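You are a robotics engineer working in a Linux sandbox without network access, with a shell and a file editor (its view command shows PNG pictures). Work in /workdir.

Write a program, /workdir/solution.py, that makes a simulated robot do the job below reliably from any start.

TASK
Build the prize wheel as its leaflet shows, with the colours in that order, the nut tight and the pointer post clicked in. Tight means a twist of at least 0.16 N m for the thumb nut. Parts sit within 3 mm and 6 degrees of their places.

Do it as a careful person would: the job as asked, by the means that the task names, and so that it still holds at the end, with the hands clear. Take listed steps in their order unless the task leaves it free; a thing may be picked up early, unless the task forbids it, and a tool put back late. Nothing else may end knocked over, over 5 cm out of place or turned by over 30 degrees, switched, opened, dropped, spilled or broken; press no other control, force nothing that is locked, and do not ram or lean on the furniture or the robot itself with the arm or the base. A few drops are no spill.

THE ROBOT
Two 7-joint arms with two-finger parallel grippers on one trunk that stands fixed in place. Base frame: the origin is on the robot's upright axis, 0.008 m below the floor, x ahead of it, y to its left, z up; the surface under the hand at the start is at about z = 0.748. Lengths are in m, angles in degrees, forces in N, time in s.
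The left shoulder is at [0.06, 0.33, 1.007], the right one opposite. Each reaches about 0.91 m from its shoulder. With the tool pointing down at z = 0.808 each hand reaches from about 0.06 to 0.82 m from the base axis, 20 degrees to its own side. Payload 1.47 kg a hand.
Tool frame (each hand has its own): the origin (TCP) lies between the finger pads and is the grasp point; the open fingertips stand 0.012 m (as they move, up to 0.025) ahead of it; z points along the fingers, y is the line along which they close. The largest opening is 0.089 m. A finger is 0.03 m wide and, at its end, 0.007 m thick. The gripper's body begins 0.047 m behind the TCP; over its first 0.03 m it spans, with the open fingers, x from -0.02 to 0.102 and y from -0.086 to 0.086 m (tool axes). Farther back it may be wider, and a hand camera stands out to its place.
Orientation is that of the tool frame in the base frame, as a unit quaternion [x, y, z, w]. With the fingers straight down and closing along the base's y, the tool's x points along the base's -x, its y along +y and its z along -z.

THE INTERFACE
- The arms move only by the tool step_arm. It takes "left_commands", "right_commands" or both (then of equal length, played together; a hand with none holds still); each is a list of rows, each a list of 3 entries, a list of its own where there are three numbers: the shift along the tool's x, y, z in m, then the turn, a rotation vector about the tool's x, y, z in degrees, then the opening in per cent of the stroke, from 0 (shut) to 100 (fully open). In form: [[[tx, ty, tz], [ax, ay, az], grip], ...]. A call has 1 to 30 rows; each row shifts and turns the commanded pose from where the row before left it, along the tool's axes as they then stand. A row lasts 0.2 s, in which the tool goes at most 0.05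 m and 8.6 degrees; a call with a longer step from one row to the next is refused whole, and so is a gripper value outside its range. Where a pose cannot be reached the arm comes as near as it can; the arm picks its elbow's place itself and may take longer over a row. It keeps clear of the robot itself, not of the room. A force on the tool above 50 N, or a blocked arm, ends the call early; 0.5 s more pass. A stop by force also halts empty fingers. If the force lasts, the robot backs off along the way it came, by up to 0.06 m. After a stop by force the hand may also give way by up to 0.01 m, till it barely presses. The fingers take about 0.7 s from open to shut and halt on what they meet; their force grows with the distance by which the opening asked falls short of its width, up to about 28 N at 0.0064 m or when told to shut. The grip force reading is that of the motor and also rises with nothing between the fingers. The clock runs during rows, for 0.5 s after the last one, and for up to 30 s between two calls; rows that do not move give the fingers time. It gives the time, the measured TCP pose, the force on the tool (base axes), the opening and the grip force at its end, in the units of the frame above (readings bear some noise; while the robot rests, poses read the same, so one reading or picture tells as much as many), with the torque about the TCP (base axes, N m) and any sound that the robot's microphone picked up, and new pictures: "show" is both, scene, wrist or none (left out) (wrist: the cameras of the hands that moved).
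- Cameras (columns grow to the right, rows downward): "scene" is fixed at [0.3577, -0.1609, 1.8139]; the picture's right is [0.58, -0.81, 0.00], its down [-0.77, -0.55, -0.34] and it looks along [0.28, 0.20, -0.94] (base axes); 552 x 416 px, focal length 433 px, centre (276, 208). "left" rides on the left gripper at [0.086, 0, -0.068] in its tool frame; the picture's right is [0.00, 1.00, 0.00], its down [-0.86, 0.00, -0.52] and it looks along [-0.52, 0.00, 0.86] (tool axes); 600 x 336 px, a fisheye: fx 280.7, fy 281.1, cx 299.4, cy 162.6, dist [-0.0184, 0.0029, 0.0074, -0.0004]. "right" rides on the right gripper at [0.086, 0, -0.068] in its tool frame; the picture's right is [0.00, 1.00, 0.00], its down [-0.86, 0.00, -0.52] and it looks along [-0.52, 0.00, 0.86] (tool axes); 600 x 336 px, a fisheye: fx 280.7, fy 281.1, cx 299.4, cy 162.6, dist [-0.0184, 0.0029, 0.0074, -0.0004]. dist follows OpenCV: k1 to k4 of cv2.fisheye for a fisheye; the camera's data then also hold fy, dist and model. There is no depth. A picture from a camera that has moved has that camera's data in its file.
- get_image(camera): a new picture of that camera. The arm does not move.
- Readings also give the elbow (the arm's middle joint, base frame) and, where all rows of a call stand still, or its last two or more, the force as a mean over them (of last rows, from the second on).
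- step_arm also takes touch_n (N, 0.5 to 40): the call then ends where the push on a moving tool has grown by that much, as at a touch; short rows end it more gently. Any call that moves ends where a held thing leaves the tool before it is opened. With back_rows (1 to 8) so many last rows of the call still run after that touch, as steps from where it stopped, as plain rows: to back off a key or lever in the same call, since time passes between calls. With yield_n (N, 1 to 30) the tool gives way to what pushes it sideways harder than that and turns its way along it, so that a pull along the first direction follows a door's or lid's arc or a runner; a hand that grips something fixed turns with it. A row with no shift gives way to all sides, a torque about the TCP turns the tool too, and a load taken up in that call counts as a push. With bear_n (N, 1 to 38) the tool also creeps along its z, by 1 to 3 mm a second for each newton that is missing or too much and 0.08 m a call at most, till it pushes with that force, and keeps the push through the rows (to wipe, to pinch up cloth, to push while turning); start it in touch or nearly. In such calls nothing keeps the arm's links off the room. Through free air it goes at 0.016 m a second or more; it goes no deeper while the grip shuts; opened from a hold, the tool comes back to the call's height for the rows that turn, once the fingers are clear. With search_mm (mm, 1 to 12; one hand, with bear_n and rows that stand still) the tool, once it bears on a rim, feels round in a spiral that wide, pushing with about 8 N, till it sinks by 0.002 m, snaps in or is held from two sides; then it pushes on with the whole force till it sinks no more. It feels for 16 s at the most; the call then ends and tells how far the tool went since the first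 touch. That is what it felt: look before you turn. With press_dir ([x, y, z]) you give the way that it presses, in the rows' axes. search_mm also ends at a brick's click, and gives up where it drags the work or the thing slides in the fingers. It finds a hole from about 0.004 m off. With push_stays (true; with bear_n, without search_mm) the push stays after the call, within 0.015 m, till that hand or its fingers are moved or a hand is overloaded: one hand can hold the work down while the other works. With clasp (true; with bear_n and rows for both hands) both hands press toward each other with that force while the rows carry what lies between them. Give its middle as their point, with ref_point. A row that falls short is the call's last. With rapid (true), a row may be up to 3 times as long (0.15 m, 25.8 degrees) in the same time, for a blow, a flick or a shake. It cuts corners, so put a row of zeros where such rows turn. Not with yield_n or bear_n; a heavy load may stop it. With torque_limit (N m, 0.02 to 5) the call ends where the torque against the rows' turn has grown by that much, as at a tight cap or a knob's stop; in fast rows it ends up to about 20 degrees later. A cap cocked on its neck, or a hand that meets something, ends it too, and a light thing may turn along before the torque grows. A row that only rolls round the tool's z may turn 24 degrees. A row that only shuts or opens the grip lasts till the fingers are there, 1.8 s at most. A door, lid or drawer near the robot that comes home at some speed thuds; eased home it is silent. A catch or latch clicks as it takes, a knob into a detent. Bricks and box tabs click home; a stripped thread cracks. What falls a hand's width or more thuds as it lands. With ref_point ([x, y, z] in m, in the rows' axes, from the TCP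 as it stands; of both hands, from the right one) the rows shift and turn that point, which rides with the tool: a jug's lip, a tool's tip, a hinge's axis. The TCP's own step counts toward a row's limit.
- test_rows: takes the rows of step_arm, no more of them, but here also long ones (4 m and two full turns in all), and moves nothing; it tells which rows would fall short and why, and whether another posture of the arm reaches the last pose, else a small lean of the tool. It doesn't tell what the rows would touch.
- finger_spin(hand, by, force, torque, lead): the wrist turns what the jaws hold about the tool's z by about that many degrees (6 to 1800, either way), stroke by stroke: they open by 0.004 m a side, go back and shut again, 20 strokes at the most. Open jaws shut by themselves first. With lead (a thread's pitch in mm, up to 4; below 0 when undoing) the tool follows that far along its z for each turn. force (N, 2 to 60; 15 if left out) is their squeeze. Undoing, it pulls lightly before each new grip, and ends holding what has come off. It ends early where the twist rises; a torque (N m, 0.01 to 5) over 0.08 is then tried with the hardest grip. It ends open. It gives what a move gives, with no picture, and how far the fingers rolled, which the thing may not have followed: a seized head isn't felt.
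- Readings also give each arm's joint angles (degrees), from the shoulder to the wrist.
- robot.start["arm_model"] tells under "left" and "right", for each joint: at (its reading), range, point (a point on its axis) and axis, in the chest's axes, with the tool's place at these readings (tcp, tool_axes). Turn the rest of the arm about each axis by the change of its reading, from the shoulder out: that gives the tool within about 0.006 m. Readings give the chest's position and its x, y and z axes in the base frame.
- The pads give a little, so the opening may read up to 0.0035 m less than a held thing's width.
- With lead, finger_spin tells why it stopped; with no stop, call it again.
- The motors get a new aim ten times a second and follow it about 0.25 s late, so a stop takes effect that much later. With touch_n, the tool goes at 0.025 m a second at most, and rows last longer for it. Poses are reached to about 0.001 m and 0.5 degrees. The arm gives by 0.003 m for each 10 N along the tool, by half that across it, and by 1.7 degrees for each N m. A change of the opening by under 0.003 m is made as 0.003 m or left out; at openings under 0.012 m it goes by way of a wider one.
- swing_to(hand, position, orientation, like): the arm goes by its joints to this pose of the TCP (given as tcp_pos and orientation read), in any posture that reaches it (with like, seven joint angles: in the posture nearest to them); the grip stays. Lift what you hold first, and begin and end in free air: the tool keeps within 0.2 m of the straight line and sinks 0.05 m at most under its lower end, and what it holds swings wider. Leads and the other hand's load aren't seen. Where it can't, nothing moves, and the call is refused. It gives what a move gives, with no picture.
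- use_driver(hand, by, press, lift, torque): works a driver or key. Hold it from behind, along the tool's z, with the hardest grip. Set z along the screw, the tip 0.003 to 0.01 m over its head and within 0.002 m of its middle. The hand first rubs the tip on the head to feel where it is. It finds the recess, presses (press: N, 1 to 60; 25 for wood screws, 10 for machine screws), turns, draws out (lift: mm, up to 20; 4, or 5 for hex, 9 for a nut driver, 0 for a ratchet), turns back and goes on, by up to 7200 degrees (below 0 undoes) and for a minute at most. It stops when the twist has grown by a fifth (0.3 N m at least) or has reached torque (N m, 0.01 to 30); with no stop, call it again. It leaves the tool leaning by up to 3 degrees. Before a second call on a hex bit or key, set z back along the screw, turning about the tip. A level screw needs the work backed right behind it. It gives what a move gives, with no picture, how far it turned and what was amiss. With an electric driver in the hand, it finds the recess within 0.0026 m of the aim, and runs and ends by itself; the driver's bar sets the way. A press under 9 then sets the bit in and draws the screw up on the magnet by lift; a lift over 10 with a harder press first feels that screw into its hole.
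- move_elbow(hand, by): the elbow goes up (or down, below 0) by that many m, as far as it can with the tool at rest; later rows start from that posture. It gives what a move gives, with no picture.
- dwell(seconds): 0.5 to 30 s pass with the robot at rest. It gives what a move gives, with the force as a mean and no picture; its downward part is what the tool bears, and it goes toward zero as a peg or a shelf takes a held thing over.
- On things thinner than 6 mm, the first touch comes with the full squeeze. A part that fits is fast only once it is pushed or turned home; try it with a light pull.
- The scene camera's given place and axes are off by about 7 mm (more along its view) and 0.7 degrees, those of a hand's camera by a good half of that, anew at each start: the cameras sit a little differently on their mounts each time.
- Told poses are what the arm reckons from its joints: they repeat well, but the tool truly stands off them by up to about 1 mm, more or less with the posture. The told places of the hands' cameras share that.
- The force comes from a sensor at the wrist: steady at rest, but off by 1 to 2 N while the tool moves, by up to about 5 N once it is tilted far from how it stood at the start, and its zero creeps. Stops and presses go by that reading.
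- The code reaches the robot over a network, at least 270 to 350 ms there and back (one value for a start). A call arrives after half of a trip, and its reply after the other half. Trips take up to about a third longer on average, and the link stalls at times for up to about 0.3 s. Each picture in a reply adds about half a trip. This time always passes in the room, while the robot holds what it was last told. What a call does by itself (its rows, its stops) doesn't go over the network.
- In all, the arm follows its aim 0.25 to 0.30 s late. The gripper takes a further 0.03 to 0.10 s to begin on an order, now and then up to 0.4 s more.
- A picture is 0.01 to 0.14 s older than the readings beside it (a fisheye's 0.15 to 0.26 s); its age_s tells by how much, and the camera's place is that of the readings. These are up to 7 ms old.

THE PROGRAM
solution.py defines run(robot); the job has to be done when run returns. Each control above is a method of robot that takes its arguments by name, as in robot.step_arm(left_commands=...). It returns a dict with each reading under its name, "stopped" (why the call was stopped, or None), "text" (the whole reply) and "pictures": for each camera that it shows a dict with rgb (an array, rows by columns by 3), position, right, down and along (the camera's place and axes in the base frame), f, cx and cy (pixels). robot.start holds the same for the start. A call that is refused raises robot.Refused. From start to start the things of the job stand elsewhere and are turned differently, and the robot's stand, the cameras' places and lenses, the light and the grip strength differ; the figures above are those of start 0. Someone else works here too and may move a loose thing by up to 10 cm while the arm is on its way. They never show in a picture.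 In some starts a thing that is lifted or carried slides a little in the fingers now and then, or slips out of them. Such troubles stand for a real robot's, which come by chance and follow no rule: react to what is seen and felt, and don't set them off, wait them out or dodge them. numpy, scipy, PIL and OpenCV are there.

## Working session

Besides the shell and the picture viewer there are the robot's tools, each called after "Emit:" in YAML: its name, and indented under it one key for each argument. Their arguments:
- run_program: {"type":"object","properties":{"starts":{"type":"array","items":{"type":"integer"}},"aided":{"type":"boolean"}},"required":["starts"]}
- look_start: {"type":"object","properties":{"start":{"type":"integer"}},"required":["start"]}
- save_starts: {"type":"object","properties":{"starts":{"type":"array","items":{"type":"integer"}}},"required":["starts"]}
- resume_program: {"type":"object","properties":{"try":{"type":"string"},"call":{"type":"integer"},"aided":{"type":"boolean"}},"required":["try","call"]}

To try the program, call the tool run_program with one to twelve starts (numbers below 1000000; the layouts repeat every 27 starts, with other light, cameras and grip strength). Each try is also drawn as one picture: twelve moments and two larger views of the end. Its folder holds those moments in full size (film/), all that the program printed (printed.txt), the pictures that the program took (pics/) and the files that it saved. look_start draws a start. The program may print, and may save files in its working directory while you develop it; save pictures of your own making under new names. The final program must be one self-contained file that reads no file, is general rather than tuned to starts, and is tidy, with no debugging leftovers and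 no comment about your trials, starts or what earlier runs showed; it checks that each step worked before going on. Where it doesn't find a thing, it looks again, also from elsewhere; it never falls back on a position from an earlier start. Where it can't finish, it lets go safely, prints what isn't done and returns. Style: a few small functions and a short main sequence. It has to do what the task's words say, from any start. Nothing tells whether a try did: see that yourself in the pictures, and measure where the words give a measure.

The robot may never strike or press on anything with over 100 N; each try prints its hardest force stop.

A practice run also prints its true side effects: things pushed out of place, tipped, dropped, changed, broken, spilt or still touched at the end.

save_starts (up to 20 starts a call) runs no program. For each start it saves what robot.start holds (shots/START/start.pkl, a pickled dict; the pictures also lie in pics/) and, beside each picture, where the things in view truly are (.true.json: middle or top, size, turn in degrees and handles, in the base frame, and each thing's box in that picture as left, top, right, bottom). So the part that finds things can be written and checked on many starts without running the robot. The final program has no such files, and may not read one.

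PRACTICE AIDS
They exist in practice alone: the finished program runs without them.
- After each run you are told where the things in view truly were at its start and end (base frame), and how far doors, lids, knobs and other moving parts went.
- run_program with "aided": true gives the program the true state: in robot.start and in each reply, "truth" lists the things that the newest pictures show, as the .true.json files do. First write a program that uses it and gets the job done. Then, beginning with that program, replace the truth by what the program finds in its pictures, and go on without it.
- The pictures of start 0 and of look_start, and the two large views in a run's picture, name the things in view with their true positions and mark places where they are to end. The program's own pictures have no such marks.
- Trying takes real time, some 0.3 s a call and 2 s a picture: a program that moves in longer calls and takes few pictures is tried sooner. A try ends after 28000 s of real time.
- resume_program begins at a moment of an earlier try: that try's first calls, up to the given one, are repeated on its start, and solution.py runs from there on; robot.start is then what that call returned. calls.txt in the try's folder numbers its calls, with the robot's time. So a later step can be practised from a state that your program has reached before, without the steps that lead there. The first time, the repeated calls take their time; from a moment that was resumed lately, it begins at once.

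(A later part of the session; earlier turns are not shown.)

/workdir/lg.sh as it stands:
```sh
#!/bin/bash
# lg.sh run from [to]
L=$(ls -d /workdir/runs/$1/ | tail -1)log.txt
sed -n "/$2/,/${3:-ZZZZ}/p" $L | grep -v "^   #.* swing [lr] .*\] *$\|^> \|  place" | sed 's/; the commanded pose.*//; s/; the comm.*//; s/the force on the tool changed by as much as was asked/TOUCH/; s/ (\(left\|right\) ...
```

Emit:
run_program:
  starts: [3,9,10,12]
  aided: true

```text
start 3: the program ran to its end; ended at 1051 s after 439 calls; force stops 0; side effects: none; picture: runs/020_start3/film.png
truly, at the start (base frame, m): spindle foot middle [0.67, 0.035, 0.77], turned -91.0 degrees; thrust bearing middle [0.766, 0.226, 0.74], turned -169.0 degrees; ribbed disc middle [0.54, -0.216, 0.749], turned -169.0 degrees; red prize wedge middle [0.684, 0.282, 0.748], turned 92.0 degrees; yellow prize wedge middle [0.44, 0.324, 0.748], turned 164.0 degrees; blue prize wedge middle [0.382, 0.107, 0.748], turned -98.0 degrees; green prize wedge middle [0.882, 0.267, 0.748], turned 129.0 degrees; red prize wedge middle [0.638, 0.174, 0.748], turned -93.0 degrees; yellow prize wedge middle [0.525, 0.487, 0.748], turned 57.0 degrees; blue prize wedge middle [0.736, 0.394, 0.748], turned 103.0 degrees; green prize wedge middle [0.525, 0.209, 0.748], turned 76.0 degrees; hub cover middle [0.494, 0.1, 0.744], turned 178.0 degrees; red pointer middle [0.703, -0.228, 0.743], turned -159.0 degrees; thumb nut middle [0.556, 0.332, 0.743], turned -33.0 degrees; pointer post middle [0.773, -0.076, 0.774], turned -91.0 degrees
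truly, at the end (base frame, m): spindle foot middle [0.669, 0.034, 0.77], turned -90.0 degrees; ribbed disc middle [0.638, 0.034, 0.775], turned 84.0 degrees; red prize wedge middle [0.644, 0.095, 0.779], turned -6.0 degrees; yellow prize wedge middle [0.677, -0.014, 0.779], turned -141.0 degrees; blue prize wedge middle [0.698, 0.028, 0.779], turned -96.0 degrees; green prize wedge middle [0.591, -0.004, 0.779], turned 129.0 degrees; red prize wedge middle [0.631, -0.027, 0.779], turned 174.0 degrees; yellow prize wedge middle [0.599, 0.083, 0.779], turned 38.0 degrees; blue prize wedge middle [0.578, 0.041, 0.779], turned 84.0 degrees; green prize wedge middle [0.685, 0.073, 0.779], turned -51.0 degrees; hub cover middle [0.638, 0.034, 0.783], turned 82.0 degrees; red pointer middle [0.745, 0.033, 0.808], turned -91.0 degrees; thumb nut middle [0.638, 0.034, 0.801], turned 90.0 degrees; pointer post middle [0.765, 0.033, 0.778], turned -90.0 degrees; blue plug middle [0.396, 0.625, 0.741], turned 179.0 degrees; red plug middle [0.484, 0.629, 0.742], turned 179.0 degrees
# 216 Mishap: the yellow wedge slipped out
calls 439 cpu 83

start 9: the program ran to its end; ended at 1058 s after 455 calls; force stops 0; side effects: none; picture: runs/020_start9/film.png
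truly, at the start (base frame, m): spindle foot middle [0.659, -0.02, 0.772], turned -91.0 degrees; thrust bearing middle [0.759, 0.092, 0.742], turned 78.0 degrees; ribbed disc middle [0.461, -0.261, 0.751], turned 141.0 degrees; red prize wedge middle [0.675, 0.249, 0.75], turned 45.0 degrees; yellow prize wedge middle [0.564, 0.291, 0.75], turned -91.0 degrees; blue prize wedge middle [0.468, 0.074, 0.75], turned -96.0 degrees; green prize wedge middle [0.638, 0.42, 0.75], turned 24.0 degrees; red prize wedge middle [0.662, 0.121, 0.75], turned -87.0 degrees; yellow prize wedge middle [0.393, 0.253, 0.75], turned 78.0 degrees; blue prize wedge middle [0.416, 0.394, 0.75], turned 111.0 degrees; green prize wedge middle [0.541, 0.19, 0.75], turned 102.0 degrees; hub cover middle [0.777, 0.162, 0.746], turned 94.0 degrees; red pointer middle [0.777, -0.329, 0.745], turned 108.0 degrees; thumb nut middle [0.775, 0.283, 0.745], turned 161.0 degrees; pointer post middle [0.762, -0.131, 0.776], turned -91.0 degrees; red plug middle [0.473, 0.573, 0.744], turned 179.0 degrees
truly, at the end (base frame, m): spindle foot middle [0.659, -0.02, 0.772], turned -91.0 degrees; ribbed disc middle [0.629, -0.02, 0.777], turned 133.0 degrees; red prize wedge middle [0.569, -0.018, 0.781], turned 88.0 degrees; yellow prize wedge middle [0.674, 0.022, 0.781], turned -47.0 degrees; blue prize wedge middle [0.631, 0.041, 0.781], turned -2.0 degrees; green prize wedge middle [0.671, -0.064, 0.781], turned -137.0 degrees; red prize wedge middle [0.69, -0.022, 0.781], turned -92.0 degrees; yellow prize wedge middle [0.584, -0.062, 0.781], turned 134.0 degrees; blue prize wedge middle [0.627, -0.081, 0.781], turned 178.0 degrees; green prize wedge middle [0.588, 0.024, 0.781], turned 43.0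 degrees; hub cover middle [0.629, -0.02, 0.785], turned 92.0 degrees; red pointer middle [0.735, -0.021, 0.809], turned -91.0 degrees; thumb nut middle [0.629, -0.02, 0.803], turned -55.0 degrees; pointer post middle [0.756, -0.021, 0.78], turned -91.0 degrees; blue plug middle [0.385, 0.57, 0.743], turned 179.0 degrees; red plug middle [0.473, 0.573, 0.744], turned 179.0 degrees
calls 455 cpu 74

start 10: the program ran to its end; ended at 969 s after 490 calls; force stops 0; side effects: none; picture: runs/020_start10/film.png
truly, at the start (base frame, m): spindle foot middle [0.649, -0.09, 0.784], turned -94.0 degrees; thrust bearing middle [0.767, 0.01, 0.754], turned 93.0 degrees; ribbed disc middle [0.548, -0.329, 0.763], turned -91.0 degrees; red prize wedge middle [0.717, 0.189, 0.762], turned -171.0 degrees; yellow prize wedge middle [0.397, 0.133, 0.762], turned 163.0 degrees; blue prize wedge middle [0.581, 0.123, 0.762], turned -103.0 degrees; green prize wedge middle [0.76, 0.364, 0.762], turned -140.0 degrees; red prize wedge middle [0.877, 0.257, 0.762], turned 68.0 degrees; yellow prize wedge middle [0.61, 0.269, 0.762], turned -10.0 degrees; blue prize wedge middle [0.454, -0.082, 0.762], turned 150.0 degrees; green prize wedge middle [0.449, 0.248, 0.762], turned -70.0 degrees; hub cover middle [0.76, 0.09, 0.758], turned 79.0 degrees; red pointer middle [0.743, -0.325, 0.757], turned 14.0 degrees; thumb nut middle [0.676, 0.027, 0.757], turned 65.0 degrees; pointer post middle [0.745, -0.208, 0.788], turned -94.0 degrees; blue lead middle [0.428, 0.729, 0.753]
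truly, at the end (base frame, m): spindle foot middle [0.648, -0.092, 0.784], turned -95.0 degrees; ribbed disc middle [0.618, -0.089, 0.789], turned -95.0 degrees; red prize wedge middle [0.679, -0.094, 0.793], turned -94.0 degrees; yellow prize wedge middle [0.665, -0.05, 0.793], turned -50.0 degrees; blue prize wedge middle [0.613, -0.149, 0.793], turned 175.0 degrees; green prize wedge middle [0.658, -0.135, 0.793], turned -140.0 degrees; red prize wedge middle [0.557, -0.084, 0.793], turned 85.0 degrees; yellow prize wedge middle [0.572, -0.129, 0.793], turned 130.0 degrees; blue prize wedge middle [0.623, -0.029, 0.793], turned -4.0 degrees; green prize wedge middle [0.579, -0.043, 0.793], turned 41.0 degrees; hub cover middle [0.618, -0.089, 0.797], turned 74.0 degrees; red pointer middle [0.743, -0.325, 0.757], turned 14.0 degrees; thumb nut middle [0.618, -0.089, 0.822], turned -172.0 degrees; pointer post middle [0.745, -0.208, 0.788], turned -94.0 degrees; blue plug middle [0.413, 0.516, 0.755], turned 176.0 degrees; yellow plug middle [0.462, 0.58, 0.756], turned 176.0 degrees
# 325 Mishap: the nut did not take the thread
# 327 Mishap: a part is stuck
# 346 Mishap: a part is stuck
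# 380 Mishap: a part is stuck
# 414 Mishap: a part is stuck
# 448 Mishap: a part is stuck
# 482 Mishap: a part is stuck
# 482 Not done: the nut could not be put in place. Still loose: post, pointer, nut.
calls 490 cpu 80

start 12: the program ran to its end; ended at 916 s after 371 calls; force stops 0; side effects: none; picture: runs/020_start12/film.png
truly, at the start (base frame, m): spindle foot middle [0.649, 0.085, 0.775], turned -87.0 degrees; thrust bearing middle [0.753, 0.227, 0.745], turned 2.0 degrees; ribbed disc middle [0.518, -0.143, 0.754], turned 13.0 degrees; red prize wedge middle [0.643, 0.368, 0.753], turned 63.0 degrees; yellow prize wedge middle [0.499, 0.346, 0.753], turned -66.0 degrees; blue prize wedge middle [0.506, 0.226, 0.753], turned 83.0 degrees; green prize wedge middle [0.636, 0.49, 0.753], turned 101.0 degrees; red prize wedge middle [0.638, 0.231, 0.753], turned -100.0 degrees; yellow prize wedge middle [0.531, 0.47, 0.753], turned 93.0 degrees; blue prize wedge middle [0.34, 0.458, 0.753], turned -142.0 degrees; green prize wedge middle [0.467, 0.123, 0.753], turned 96.0 degrees; hub cover middle [0.905, 0.406, 0.749], turned 48.0 degrees; red pointer middle [0.88, -0.207, 0.748], turned -13.0 degrees; thumb nut middle [0.754, 0.37, 0.748], turned 125.0 degrees; pointer post middle [0.759, -0.02, 0.779], turned -87.0 degrees; red plug middle [0.428, 0.666, 0.747], turned -177.0 degrees
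truly, at the end (base frame, m): spindle foot middle [0.648, 0.085, 0.775], turned -87.0 degrees; ribbed disc middle [0.617, 0.084, 0.78], turned 2.0 degrees; red prize wedge middle [0.557, 0.082, 0.784], turned 92.0 degrees; yellow prize wedge middle [0.66, 0.128, 0.784], turned -44.0 degrees; blue prize wedge middle [0.616, 0.144, 0.784], turned 1.0 degrees; green prize wedge middle [0.662, 0.041, 0.784], turned -133.0 degrees; red prize wedge middle [0.678, 0.085, 0.784], turned -88.0 degrees; yellow prize wedge middle [0.576, 0.039, 0.784], turned 136.0 degrees; blue prize wedge middle [0.62, 0.022, 0.784], turned -179.0 degrees; green prize wedge middle [0.574, 0.125, 0.784], turned 47.0 degrees; hub cover middle [0.617, 0.083, 0.788], turned 50.0 degrees; red pointer middle [0.723, 0.089, 0.812], turned -87.0 degrees; thumb nut middle [0.617, 0.084, 0.806], turned -116.0 degrees; pointer post middle [0.744, 0.09, 0.783], turned -87.0 degrees; blue plug middle [0.34, 0.658, 0.746], turned -177.0 degrees; red plug middle [0.428, 0.666, 0.747], turned -177.0 degrees
calls 371 cpu 67
```

```bash
cd /workdir && W=150 ./lg.sh 020_start10 "> bring nut\|< fetch nut" "# 328" ; W=150 ./lg.sh 020_start10 "# 33[5-9].*show" "# 346" | head -24;  echo; grep -E "# 21[3-6] " runs/020_start3/log.txt | cut -c1-330; W=150 ./lg.sh 020_start3 "TROUBLE" "< fetch"; W=150 ./lg.sh 020_start3 "> turn_wheel" "> assemble"
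```

```text
< fetch nut disc 18.9 (left, 60, 0) cpu 0.4
# 317 656.7 l 2 show: wrist [618.3 -87.3 870.1] F [-0.3, 0.3, -0.3] Tz -0.02 w 29.7 
 fit nut 1 0.65 [-1.2 0.4 0. ] [0. 0. 0.] at [617.2 -89.2 841.2] -3.6 err [-0.8 -1.2 0.2] 0.0 tilt 0 
 fit disc 10 0.65 [ 0.1 -0.8 0. ] [0. 0. 0.1] at [618.1 -89. 775.5] -3.6 err [ 0.1 -1. 0.5] 0.4 tilt 0 
# 318 658.5 l 3 [619.7 -86.9 857.3] F [-0.1, 0.2, 0.0] Tz -0.01 w 29.7 
# 322 666.0 l 13 touch_n: 3 [618.6 -87.4 843.7] F [0.4, 0.0, 0.2] Tz -0.01 w 29.7 [row 12: TOUCH
# 323 669.8 l 14 bear_n: 4, torque_limit: 0.22 [619.3 -88.7 843.3] F [-3.8, 5.1, 2.7] Tz 0.01 w 29.7 
# 324 673.4 l 14 bear_n: 4, torque_limit: 0.22 [617.8 -87.8 843.1] F [0.2, 1.5, 4.2] Tz 0.01 w 29.7 
# 325 675.5 l 6 touch_n: 3 [617.8 -87.8 843.1] F [2.8, 0.6, 0.5] Tz -0.03 w 29.7 
! TROUBLE screw_on left the nut did not take the thread
# 326 677.0 l 6 touch_n: 7 [617.8 -87.8 843.1] F [2.6, 0.8, 0.5] Tz -0.03 w 29.7 [row 3: TOUCH
# 327 678.3 l 1 [616.1 -88.8 843.5] F [-0.2, 0.3, -0.1] Tz -0.02 w 41.6 
! TROUBLE lift_clear left a part is stuck
# 328 679.6 l 1 [616.2 -88.7 843.5] F [-0.2, 0.3, 0.0] Tz -0.03 w 53.7 
# 338 698.1 r 2 show: wrist [ 590.4 -100.4 949.2] F [0.3, 0.5, -0.1] Tz -0.03 w 88.9 
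 fit disc 10 0.83 [-0.5 0.7 0. ] [0. 0. 0.] at [617.6 -88.3 775.5] -3.6 err [-0.4 -0.3 0.5] 0.4 tilt 0 
 fit disc 10 0.62 [0.1 0.9 0. ] [0. 0. 0.] at [617.6 -88.3 775.5] 41.4 err [-0.4 -0.3 0.5] 0.4 tilt 0 
 fit disc 10 0.64 [0.7 0.5 0. ] [ 0. 0. -0.] at [617.6 -88.3 775.5] 86.4 err [-0.4 -0.3 0.5] 0.4 tilt 0 
 fit disc 10 0.6 [ 0.9 -0.1 0. ] [0. 0. 0.] at [617.6 -88.3 775.5] 131.4 err [-0.4 -0.3 0.5] 0.4 tilt 0 
 fit disc 10 0.83 [ 0.5 -0.7 0. ] [0. 0. 0.] at [617.6 -88.3 775.5] 176.4 err [-0.4 -0.3 0.5] 0.4 tilt 0 
 fit disc 10 0.62 [-0.1 -0.9 0. ] [0. 0. 0.] at [617.6 -88.3 775.5] -138.6 err [-0.4 -0.3 0.5] 0.4 tilt 0 
 fit disc 10 0.64 [-0.7 -0.5 0. ] [ 0. 0. -0.] at [617.6 -88.3 775.5] -93.6 err [-0.4 -0.3 0.5] 0.4 tilt 0 
 fit disc 10 0.6 [-0.9 0.1 0. ] [0. 0. 0.] at [617.6 -88.3 775.5] -48.6 err [-0.4 -0.3 0.5] 0.4 tilt 0 
 fit disc 10 0.83 [-0. 0. 0.] [ 0. 0. -0.] at [617.6 -88.3 775.5] 176.4 err [-0.4 -0.3 0.5] 0.4 tilt 0 
 fit foot 2 0.56 [ 0. -0. 0.] [0. 0. 0.3] at [617.6 -88.3 749.5] -4.2 err [-1.1 -0.4 0.5] -0.2 tilt 0 
# 339 700.8 r 2 show: wrist [ 590.5 -100.5 949.2] F [0.4, 0.4, -0.2] Tz -0.03 w 88.9 
 fit nut 1 0.53 [-2. -0.3 0. ] [0. 0. 0.] at [744. -98.3 755.5] 0.0 err [126. -10.3 -58.5] -0.0 tilt 0 
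 fit nut 1 0.47 [-1.6 -0.6 0. ] [0. 0. 0.] at [732.4 -96.6 781.5] 0.0 err [114.4 -8.6 -32.5] -0.0 tilt 0 
< best_grasp nut inf None cpu 0.0
< best_grasp nut 12.6 (right, -15, 10) cpu 0.2
# 341 705.8 r 2 show: wrist [740.9 -97.3 869.8] F [0.3, 0.3, 0.0] Tz -0.03 w 78.8 
 fit nut 1 0.42 [-1.6 -0.5 0. ] [0. 0. 0.] at [746. -99.1 755.5] 0.0 err [128. -11.1 -58.5] -0.0 tilt 0 
< locate nut True
# 342 707.8 r 4 [746.8 -99. 817.6] F [-0.2, 0.7, 0.2] Tz -0.02 w 50.8 
# 343 710.4 r 9 touch_n: 5 [746.7 -99. 786. ] F [0.3, 0.2, 0.4] Tz -0.01 w 50.8 
# 344 711.9 r 1 [746.4 -98.8 785.6] F [1.1, 1.1, -0.1] Tz 0.18 w 31.7 
# 345 713.5 r 20 touch_n: 7 [ 746.3 -103. 786.2] F [-1.2, -2.4, -0.1] Tz 0.56 w 30.8 [row 4: TOUCH
# 346 715.2 r 1 [ 746.6 -103.1 786.4] F [0.3, 0.2, -0.2] Tz -0.01 w 42.5 

   # 213 465.6 step_ l 4  [499.8 504.1 803. ] F [-1.0, -0.2, -0.6] Tz 0.0 w 25.8  
   # 214 468.3 step_ l 9 {'touch_n': 5} [499.6 504.1 771.3] F [-0.7, 0.1, -0.2] Tz 0.01 w 25.8  
   # 215 469.5 step_ l 1  [499.5 504.1 771.4] F [-0.5, 0.0, 0.0] Tz 0.01 w 11.6  
   # 216 471.3 step_ l 4  [499.9 504.4 790. ] F [-0.7, 0.3, -0.3] Tz 0.0 w 0.0  ['stopped in row 4 (left hand): the held thing left the tool; the commanded pose is now the measured one']
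! TROUBLE fetch yellow wedge disc the yellow wedge slipped out
# 217 472.5 l 1 [499.6 504.3 789.9] F [-0.7, 0.2, -0.3] Tz 0.0 w 11.9 
# 218 474.4 l 5 [499.9 504. 849.7] F [-0.6, 0.2, -0.6] Tz -0.01 w 11.9 
# 219 476.1 l 1 [500.2 504.1 850. ] F [-0.6, 0.2, -0.5] Tz -0.01 w 88.4 
# 223 483.8 l 2 show: wrist [610.5 47.6 935.6] F [-0.4, 0.2, -0.4] Tz 0.01 w 88.4 
 fit disc 6 0.85 [-0.4 -0.2 0. ] [ 0. 0. -0.1] at [637. 33.7 761.2] -7.1 err [-1. -0.3 0.2] -0.1 tilt 0 
 fit disc 6 0.67 [-0.4 0.2 0. ] [ 0. 0. -0.1] at [636.9 33.7 761.2] 37.9 err [-1.1 -0.3 0.2] -0.1 tilt 0 
 fit disc 6 0.66 [-0.2 0.4 0. ] [ 0. 0. -0.1] at [636.9 33.7 761.2] 82.9 err [-1.1 -0.3 0.2] -0.1 tilt 0 
 fit disc 6 0.67 [0.1 0.4 0. ] [ 0. 0. -0.1] at [636.9 33.7 761.2] 127.9 err [-1.1 -0.3 0.2] -0.1 tilt 0 
 fit disc 6 0.72 [0.4 0.2 0. ] [ 0. 0. -0.1] at [636.9 33.7 761.2] 172.9 err [-1.1 -0.3 0.2] -0.1 tilt 0 
 fit disc 6 0.67 [ 0.4 -0.2 0. ] [ 0. 0. -0.1] at [636.9 33.8 761.2] -142.1 err [-1.1 -0.2 0.2] -0.1 tilt 0 
 fit disc 6 0.66 [ 0.2 -0.4 0. ] [ 0. 0. -0.1] at [636.9 33.7 761.2] -97.1 err [-1.1 -0.3 0.2] -0.1 tilt 0 
 fit disc 6 0.67 [-0.1 -0.4 0. ] [ 0. 0. -0.1] at [636.9 33.7 761.2] -52.1 err [-1.1 -0.3 0.2] -0.1 tilt 0 
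 fit disc 6 0.85 [-0. 0. 0.] [0. 0. 0.] at [637. 33.7 761.2] -7.1 err [-1. -0.3 0.2] -0.1 tilt 0 
 fit foot 2 0.6 [ 0. -0. 0.] [0. 0. 0.5] at [637. 33.7 735.2] -0.1 err [-1.7 -0.3 0.2] -0.1 tilt 0 
# 227 491.6 l 2 show: wrist [473.2 491.9 935.7] F [-0.3, 0.2, -0.3] Tz -0.01 w 88.4 
 fit yellow wedge 1 0.89 [-0.2 2.1 0. ] [0. 0. 3.] at [499. 504.2 735.2] 147.0 err [-0.9 -0.5 0.2] -0.0 tilt 0 
 fit yellow wedge 1 0.23 [-2.5 -5.1 0. ] [ 0. 0. -2.5] at [485.2 77. 741.2] -98.5 err [-224.5 -11.8 -24.8] -136.5 tilt 0 
 fit yellow wedge 1 0.46 [ 0.7 -9. 0. ] [ 0. 0. -4.4] at [507.6 133.1 767.2] 1.6 err [-202. 44.4 1.2] -36.4 tilt 0 
< best_grasp yellow wedge 17.0 (left, 135, -10) cpu 0.1
# 232 507.8 l 2 show: wrist [500.4 501.1 855.2] F [-0.4, 0.3, -0.6] Tz 0.0 w 62.6 
 fit yellow wedge 1 0.67 [ 1.8 -4.1 0. ] [ 0. 0. -3.1] at [499.8 505. 735.2] 146.9 err [0. 0.4 0.2] -0.1 tilt 0 
< locate yellow wedge True
# 233 510.0 l 4 [500.5 506.2 802.8] F [-0.5, 0.1, -0.3] Tz -0.01 w 26.5 
# 234 512.7 l 9 touch_n: 5 [500.3 506.4 770.8] F [-0.2, 0.0, -0.5] Tz 0.0 w 26.5 
# 235 514.2 l 1 [500.4 506.3 771.1] F [-0.4, 0.1, -0.5] Tz 0.0 w 11.6 
# 236 515.8 l 4 [499.9 506.3 788.9] F [-0.4, 0.1, -0.9] Tz 0.0 w 11.6 
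< fetch yellow wedge disc 17.0 (left, 135, -10) cpu 0.8
# 334 835.3 l 2 show: wrist [610.3 48.1 935.6] F [0.0, -0.2, -0.8] Tz 0.03 w 88.4 
 fit disc 10 0.81 [0.1 0.1 0. ] [0. 0. 0.] at [636.9 34.2 761.2] -6.7 err [-1.1 0.2 0.2] 0.3 tilt 0 
 fit disc 10 0.6 [0.1 0. 0. ] [0. 0. 0.1] at [636.9 34.2 761.2] 38.3 err [-1.1 0.2 0.2] 0.3 tilt 0 
 fit disc 10 0.63 [ 0.1 -0.1 0. ] [0. 0. 0.] at [636.9 34.3 761.2] 83.3 err [-1.1 0.3 0.2] 0.3 tilt 0 
 fit disc 10 0.6 [ 0. -0.1 0. ] [0. 0. 0.] at [636.9 34.2 761.2] 128.3 err [-1.1 0.2 0.2] 0.3 tilt 0 
 fit disc 10 0.81 [-0.1 -0.1 0. ] [0. 0. 0.] at [636.9 34.2 761.2] 173.3 err [-1.1 0.2 0.2] 0.3 tilt 0 
 fit disc 10 0.6 [-0.1 -0. 0. ] [0. 0. 0.1] at [636.9 34.2 761.2] -141.7 err [-1.1 0.2 0.2] 0.3 tilt 0 
 fit disc 10 0.63 [-0.1 0.1 0. ] [0. 0. 0.] at [636.9 34.3 761.2] -96.7 err [-1.1 0.3 0.2] 0.3 tilt 0 
 fit disc 10 0.6 [-0. 0.1 0. ] [0. 0. 0.] at [636.9 34.2 761.2] -51.7 err [-1.1 0.2 0.2] 0.3 tilt 0 
 fit disc 10 0.81 [-0. 0. 0.] [0. 0. 0.] at [636.9 34.2 761.2] 173.3 err [-1.1 0.2 0.2] 0.3 tilt 0 
 fit foot 3 0.68 [-0. -0. 0.] [ 0. 0. -0.1] at [636.9 34.2 735.2] -0.2 err [-1.8 0.2 0.2] -0.2 tilt 0 
< best_grasp red wedge 21.8 (left, 165, 0) cpu 0.3
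# 336 840.0 l 4 [547.8 45.5 840.4] F [-0.3, -0.2, -0.7] Tz 0.04 w 34.0 
# 337 843.0 l 11 touch_n: 5 [548.2 45.1 800.2] F [-0.4, -0.3, -0.7] Tz 0.03 w 34.0 
# 338 844.5 l 1 [548.1 45.1 800.3] F [-0.3, -0.2, -0.7] Tz 0.03 w 11.9 
# 339 848.4 l 15 touch_n: 6 [581.8 105.3 800.3] F [-0.5, -0.2, -0.8] Tz 0.02 w 11.9 
# 340 849.6 l 1 [581.8 105.3 800.3] F [-0.5, -0.3, -0.7] Tz 0.02 w 23.5 
# 341 851.5 l 5 [581.7 105.5 860.3] F [-0.1, -0.4, -0.9] Tz 0.02 w 23.5 
# 343 854.6 l 2 show: wrist [610.1 48.9 935.4] F [-0.2, -0.3, -0.9] Tz 0.04 w 23.5 
 fit disc 10 0.6 [-0.5 -0.1 0. ] [0. 0. 0.6] at [637.4 34.3 761.2] 173.9 err [-0.6 0.3 0.2] -0.1 tilt 0 
 fit disc 10 0.63 [-0.5 0.2 0. ] [0. 0. 0.6] at [637.5 34.3 761.2] -141.1 err [-0.5 0.3 0.2] -0.1 tilt 0 
 fit disc 10 0.6 [-0.1 0.5 0. ] [0. 0. 0.5] at [637.4 34.3 761.2] -96.2 err [-0.6 0.3 0.2] -0.2 tilt 0 
 fit disc 10 0.82 [0.3 0.5 0. ] [0. 0. 0.6] at [637.5 34.3 761.2] -51.1 err [-0.5 0.3 0.2] -0.1 tilt 0 
 fit disc 10 0.6 [0.5 0.1 0. ] [0. 0. 0.6] at [637.4 34.3 761.2] -6.1 err [-0.6 0.3 0.2] -0.1 tilt 0 
 fit disc 10 0.63 [ 0.5 -0.2 0. ] [0. 0. 0.6] at [637.5 34.3 761.2] 38.9 err [-0.5 0.3 0.2] -0.1 tilt 0 
 fit disc 10 0.6 [ 0.1 -0.5 0. ] [0. 0. 0.5] at [637.4 34.3 761.2] 83.8 err [-0.6 0.3 0.2] -0.2 tilt 0 
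 fit disc 10 0.82 [-0.3 -0.5 0. ] [0. 0. 0.6] at [637.5 34.3 761.2] 128.9 err [-0.5 0.3 0.2] -0.1 tilt 0 
 fit disc 10 0.82 [-0. 0. 0.] [0. 0. 0.] at [637.5 34.3 761.2] 128.9 err [-0.5 0.3 0.2] -0.1 tilt 0 
 fit foot 3 0.7 [0. 0. 0.] [ 0. 0. -0.] at [637.5 34.3 735.2] -0.3 err [-1.2 0.3 0.2] -0.3 tilt 0 
< best_grasp yellow wedge 21.8 (left, 180, 0) cpu 0.3
# 345 859.2 l 4 [548.4 44. 840.4] F [-0.4, -0.4, -0.6] Tz 0.01 w 33.7 
# 346 862.3 l 11 touch_n: 5 [548.5 44. 801. ] F [-0.3, -0.4, -0.7] Tz 0.03 w 33.7 
# 347 863.8 l 1 [548.4 44. 801.1] F [-0.4, -0.2, -0.6] Tz 0.03 w 11.9 
# 348 867.6 l 15 touch_n: 6 [581.1 104.9 800.9] F [-1.9, 0.1, 0.5] Tz -0.03 w 11.9 
# 349 868.9 l 1 [581.1 104.8 800.9] F [-0.4, -0.2, -0.7] Tz 0.03 w 23.5 
# 350 870.8 l 5 [580.6 105. 860.8] F [-0.3, -0.3, -1.1] Tz 0.01 w 23.5 
# 352 873.6 l 2 show: wrist [611. 48.8 935.3] F [0.0, -0.2, -0.8] Tz 0.02 w 23.5 
 fit disc 10 0.6 [0.7 0.7 0. ] [0. 0. 0.2] at [636.5 34.5 761.2] 129.1 err [-1.5 0.5 0.2] 0.1 tilt 0 
 fit disc 10 0.63 [ 1. -0. 0.] [0. 0. 0.2] at [636.5 34.5 761.2] 174.0 err [-1.5 0.5 0.2] 0.0 tilt 0 
 fit disc 10 0.6 [ 0.7 -0.7 0. ] [0. 0. 0.2] at [636.5 34.5 761.2] -141.0 err [-1.5 0.5 0.2] 0.0 tilt 0 
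 fit disc 10 0.83 [-0. -1. 0.] [0. 0. 0.2] at [636.5 34.5 761.2] -95.9 err [-1.5 0.5 0.2] 0.1 tilt 0 
 fit disc 10 0.6 [-0.7 -0.7 0. ] [0. 0. 0.2] at [636.5 34.5 761.2] -50.9 err [-1.5 0.5 0.2] 0.1 tilt 0 
 fit disc 10 0.63 [-1. 0. 0.] [0. 0. 0.2] at [636.5 34.5 761.2] -6.0 err [-1.5 0.5 0.2] 0.0 tilt 0 
 fit disc 10 0.6 [-0.7 0.7 0. ] [0. 0. 0.2] at [636.5 34.5 761.2] 39.0 err [-1.5 0.5 0.2] 0.0 tilt 0 
 fit disc 10 0.83 [0. 1. 0.] [0. 0. 0.2] at [636.5 34.5 761.2] 84.1 err [-1.5 0.5 0.2] 0.1 tilt 0 
 fit disc 10 0.82 [-0. 0. 0.] [ 0. 0. -0.] at [636.5 34.5 761.2] -95.9 err [-1.5 0.5 0.2] 0.1 tilt 0 
 fit foot 3 0.63 [0. 0. 0.] [ 0. 0. -0.] at [636.5 34.5 735.2] -0.3 err [-2.2 0.5 0.2] -0.3 tilt 0 
< best_grasp blue wedge 21.8 (left, 135, 0) cpu 0.3
# 354 878.3 l 4 [547.5 44.2 840.2] F [-0.2, -0.3, -0.8] Tz 0.02 w 33.7 
# 355 881.4 l 11 touch_n: 5 [547.5 44. 800.4] F [-0.3, -0.4, -0.8] Tz 0.03 w 33.7 
# 356 882.9 l 1 [547.6 43.9 800.6] F [-0.4, -0.6, -0.7] Tz 0.03 w 11.6 
# 357 886.7 l 15 touch_n: 6 [567. -21.3 800.9] F [-0.6, -0.3, -0.4] Tz 0.02 w 11.6 
# 358 888.2 l 1 [566.9 -21.3 800.9] F [-0.5, -0.5, -0.8] Tz 0.03 w 23.5 
# 359 890.0 l 5 [567. -21.5 860.8] F [-0.3, -0.6, -0.9] Tz 0.01 w 23.5 
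# 361 893.0 l 2 show: wrist [610. 48.4 935.9] F [0.0, -0.3, -0.6] Tz 0.03 w 23.5 
 fit disc 10 0.6 [-0.1 0.7 0. ] [ 0. 0. -0.4] at [637.2 34.5 761.2] -96.4 err [-1.8 0.5 0.2] -0.4 tilt 0 
 fit disc 10 0.83 [0.4 0.6 0. ] [ 0. 0. -0.5] at [637.3 34.5 761.2] -51.4 err [-1.7 0.5 0.2] -0.4 tilt 0 
 fit disc 10 0.6 [0.8 0.1 0. ] [ 0. 0. -0.4] at [637.3 34.5 761.2] -6.4 err [-1.7 0.5 0.2] -0.4 tilt 0 
 fit disc 10 0.63 [ 0.7 -0.4 0. ] [ 0. 0. -0.5] at [637.3 34.6 761.2] 38.6 err [-1.7 0.6 0.2] -0.4 tilt 0 
 fit disc 10 0.6 [ 0.1 -0.7 0. ] [ 0. 0. -0.4] at [637.2 34.5 761.2] 83.6 err [-1.8 0.5 0.2] -0.4 tilt 0 
 fit disc 10 0.83 [-0.4 -0.6 0. ] [ 0. 0. -0.5] at [637.3 34.5 761.2] 128.6 err [-1.7 0.5 0.2] -0.4 tilt 0 
 fit disc 10 0.6 [-0.8 -0.1 0. ] [ 0. 0. -0.4] at [637.3 34.5 761.2] 173.6 err [-1.7 0.5 0.2] -0.4 tilt 0 
 fit disc 10 0.63 [-0.7 0.4 0. ] [ 0. 0. -0.5] at [637.3 34.6 761.2] -141.4 err [-1.7 0.6 0.2] -0.4 tilt 0 
 fit disc 10 0.83 [-0. 0. 0.] [ 0. 0. -0.] at [637.3 34.5 761.2] 128.6 err [-1.7 0.5 0.2] -0.4 tilt 0 
 fit foot 3 0.71 [ 0. -0. 0.] [ 0. 0. -0.1] at [637.3 34.5 735.2] -0.4 err [-1.4 0.5 0.2] -0.4 tilt 0 
< best_grasp yellow wedge 21.8 (left, 195, 0) cpu 0.3
# 363 898.1 l 4 [548.4 44.9 840.1] F [-0.6, -0.5, -0.9] Tz 0.02 w 33.7 
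# 364 901.2 l 11 touch_n: 5 [548.6 44.9 800.6] F [-0.3, -0.5, -0.6] Tz 0.03 w 33.7 
# 365 902.7 l 1 [548.6 44.9 800.9] F [-0.4, -0.5, -0.4] Tz 0.02 w 11.9 
# 366 906.5 l 15 touch_n: 6 [580.9 105.3 800.8] F [-0.3, -0.4, -0.6] Tz 0.03 w 11.9 
# 367 907.8 l 1 [580.7 105.1 800.8] F [-0.3, -0.5, -0.7] Tz 0.03 w 23.5 
# 368 909.6 l 5 [580.9 105.3 860.3] F [-0.3, -0.3, -0.6] Tz 0.02 w 23.5 
# 370 912.4 l 2 show: wrist [610.7 48.5 936. ] F [-0.1, -0.4, -0.7] Tz 0.04 w 23.5 
 fit disc 10 0.6 [ 0.7 -0.2 0. ] [0. 0. 0.7] at [637. 35.2 761.2] 129.3 err [-1. 1.2 0.2] 0.3 tilt 0 
 fit disc 10 0.65 [ 0.3 -0.6 0. ] [0. 0. 0.7] at [637. 35.2 761.2] 174.3 err [-1. 1.2 0.2] 0.3 tilt 0 
 fit disc 10 0.61 [-0.1 -0.7 0. ] [0. 0. 0.7] at [637. 35.1 761.2] -140.8 err [-1. 1.1 0.2] 0.2 tilt 0 
 fit disc 10 0.83 [-0.6 -0.3 0. ] [0. 0. 0.7] at [637. 35.2 761.2] -95.7 err [-1. 1.2 0.2] 0.3 tilt 0 
 fit disc 10 0.6 [-0.7 0.2 0. ] [0. 0. 0.7] at [637. 35.2 761.2] -50.7 err [-1. 1.2 0.2] 0.3 tilt 0 
 fit disc 10 0.65 [-0.3 0.6 0. ] [0. 0. 0.7] at [637. 35.2 761.2] -5.7 err [-1. 1.2 0.2] 0.3 tilt 0 
 fit disc 10 0.61 [0.1 0.7 0. ] [0. 0. 0.7] at [637. 35.1 761.2] 39.2 err [-1. 1.1 0.2] 0.2 tilt 0 
 fit disc 10 0.83 [0.6 0.3 0. ] [0. 0. 0.7] at [637. 35.2 761.2] 84.3 err [-1. 1.2 0.2] 0.3 tilt 0 
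 fit disc 10 0.83 [-0. -0. 0.] [ 0. 0. -0.] at [637. 35.2 761.2] -95.7 err [-1. 1.2 0.2] 0.3 tilt 0 
 fit foot 3 0.68 [-0. 0. 0.] [ 0. 0. -0.2] at [637. 35.2 735.2] -0.6 err [-1.7 1.2 0.2] -0.6 tilt 0 
< best_grasp blue wedge 21.8 (left, 135, 0) cpu 0.3
# 372 917.1 l 4 [547.6 44.7 840.5] F [-0.4, -0.1, -0.9] Tz 0.02 w 33.7 
# 373 920.2 l 11 touch_n: 5 [547.9 44.5 800.5] F [-0.3, -0.4, -0.6] Tz 0.03 w 33.7 
# 374 921.7 l 1 [547.8 44.4 800.7] F [-0.4, -0.3, -0.5] Tz 0.03 w 11.6 
# 375 925.5 l 15 touch_n: 6 [568. -20.7 800.8] F [-0.3, -0.4, -0.7] Tz 0.03 w 11.6 
# 376 926.8 l 1 [567.9 -20.6 800.8] F [-0.3, -0.4, -0.8] Tz 0.03 w 23.5 
# 377 928.6 l 5 [567.8 -20.4 860.8] F [-0.3, -0.4, -0.8] Tz 0.02 w 23.5 
# 379 931.7 l 2 show: wrist [610.6 49.2 935.7] F [0.0, -0.3, -0.7] Tz 0.04 w 23.5 
 fit disc 10 0.59 [0.3 0.4 0. ] [ 0. 0. -0.7] at [637.3 34.8 761.2] -96.4 err [-1.7 0.8 0.2] 0.6 tilt 0 
 fit disc 10 0.83 [0.5 0.1 0. ] [ 0. 0. -0.7] at [637.4 34.8 761.2] -51.4 err [-1.6 0.8 0.2] 0.6 tilt 0 
 fit disc 10 0.6 [ 0.4 -0.3 0. ] [ 0. 0. -0.7] at [637.4 34.8 761.2] -6.4 err [-1.6 0.8 0.2] 0.6 tilt 0 
 fit disc 10 0.63 [ 0.1 -0.5 0. ] [ 0. 0. -0.7] at [637.4 34.8 761.2] 38.6 err [-1.6 0.8 0.2] 0.6 tilt 0 
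 fit disc 10 0.59 [-0.3 -0.4 0. ] [ 0. 0. -0.7] at [637.3 34.8 761.2] 83.6 err [-1.7 0.8 0.2] 0.6 tilt 0 
 fit disc 10 0.83 [-0.5 -0.1 0. ] [ 0. 0. -0.7] at [637.4 34.8 761.2] 128.6 err [-1.6 0.8 0.2] 0.6 tilt 0 
 fit disc 10 0.6 [-0.4 0.3 0. ] [ 0. 0. -0.7] at [637.4 34.8 761.2] 173.6 err [-1.6 0.8 0.2] 0.6 tilt 0 
 fit disc 10 0.63 [-0.1 0.5 0. ] [ 0. 0. -0.7] at [637.4 34.8 761.2] -141.4 err [-1.6 0.8 0.2] 0.6 tilt 0 
 fit disc 10 0.83 [0. 0. 0.] [0. 0. 0.] at [637.4 34.8 761.2] 128.6 err [-1.6 0.8 0.2] 0.6 tilt 0 
 fit foot 3 0.71 [0. 0. 0.] [0. 0. 0.2] at [637.4 34.8 735.2] -0.4 err [-1.3 0.8 0.2] -0.4 tilt 0 
< best_grasp yellow wedge 21.8 (left, 195, 0) cpu 0.3
# 381 936.7 l 4 [548. 45.2 840. ] F [-0.3, -0.3, -0.8] Tz 0.03 w 33.7 
# 382 939.8 l 11 touch_n: 5 [548.8 45.1 800.7] F [-0.5, -0.3, -0.8] Tz 0.03 w 33.7 
# 383 941.0 l 1 [548.7 45.1 800.7] F [-0.4, -0.3, -0.6] Tz 0.03 w 11.9 
# 384 944.9 l 15 touch_n: 6 [581.2 105.1 800.6] F [-0.6, -0.3, -0.1] Tz 0.03 w 11.9 
# 385 946.1 l 1 [581.2 105.2 800.6] F [-0.5, -0.2, -0.6] Tz 0.03 w 23.5 
# 386 948.0 l 5 [580.8 105.9 860.7] F [-0.3, -0.2, -0.7] Tz 0.03 w 23.5 
```

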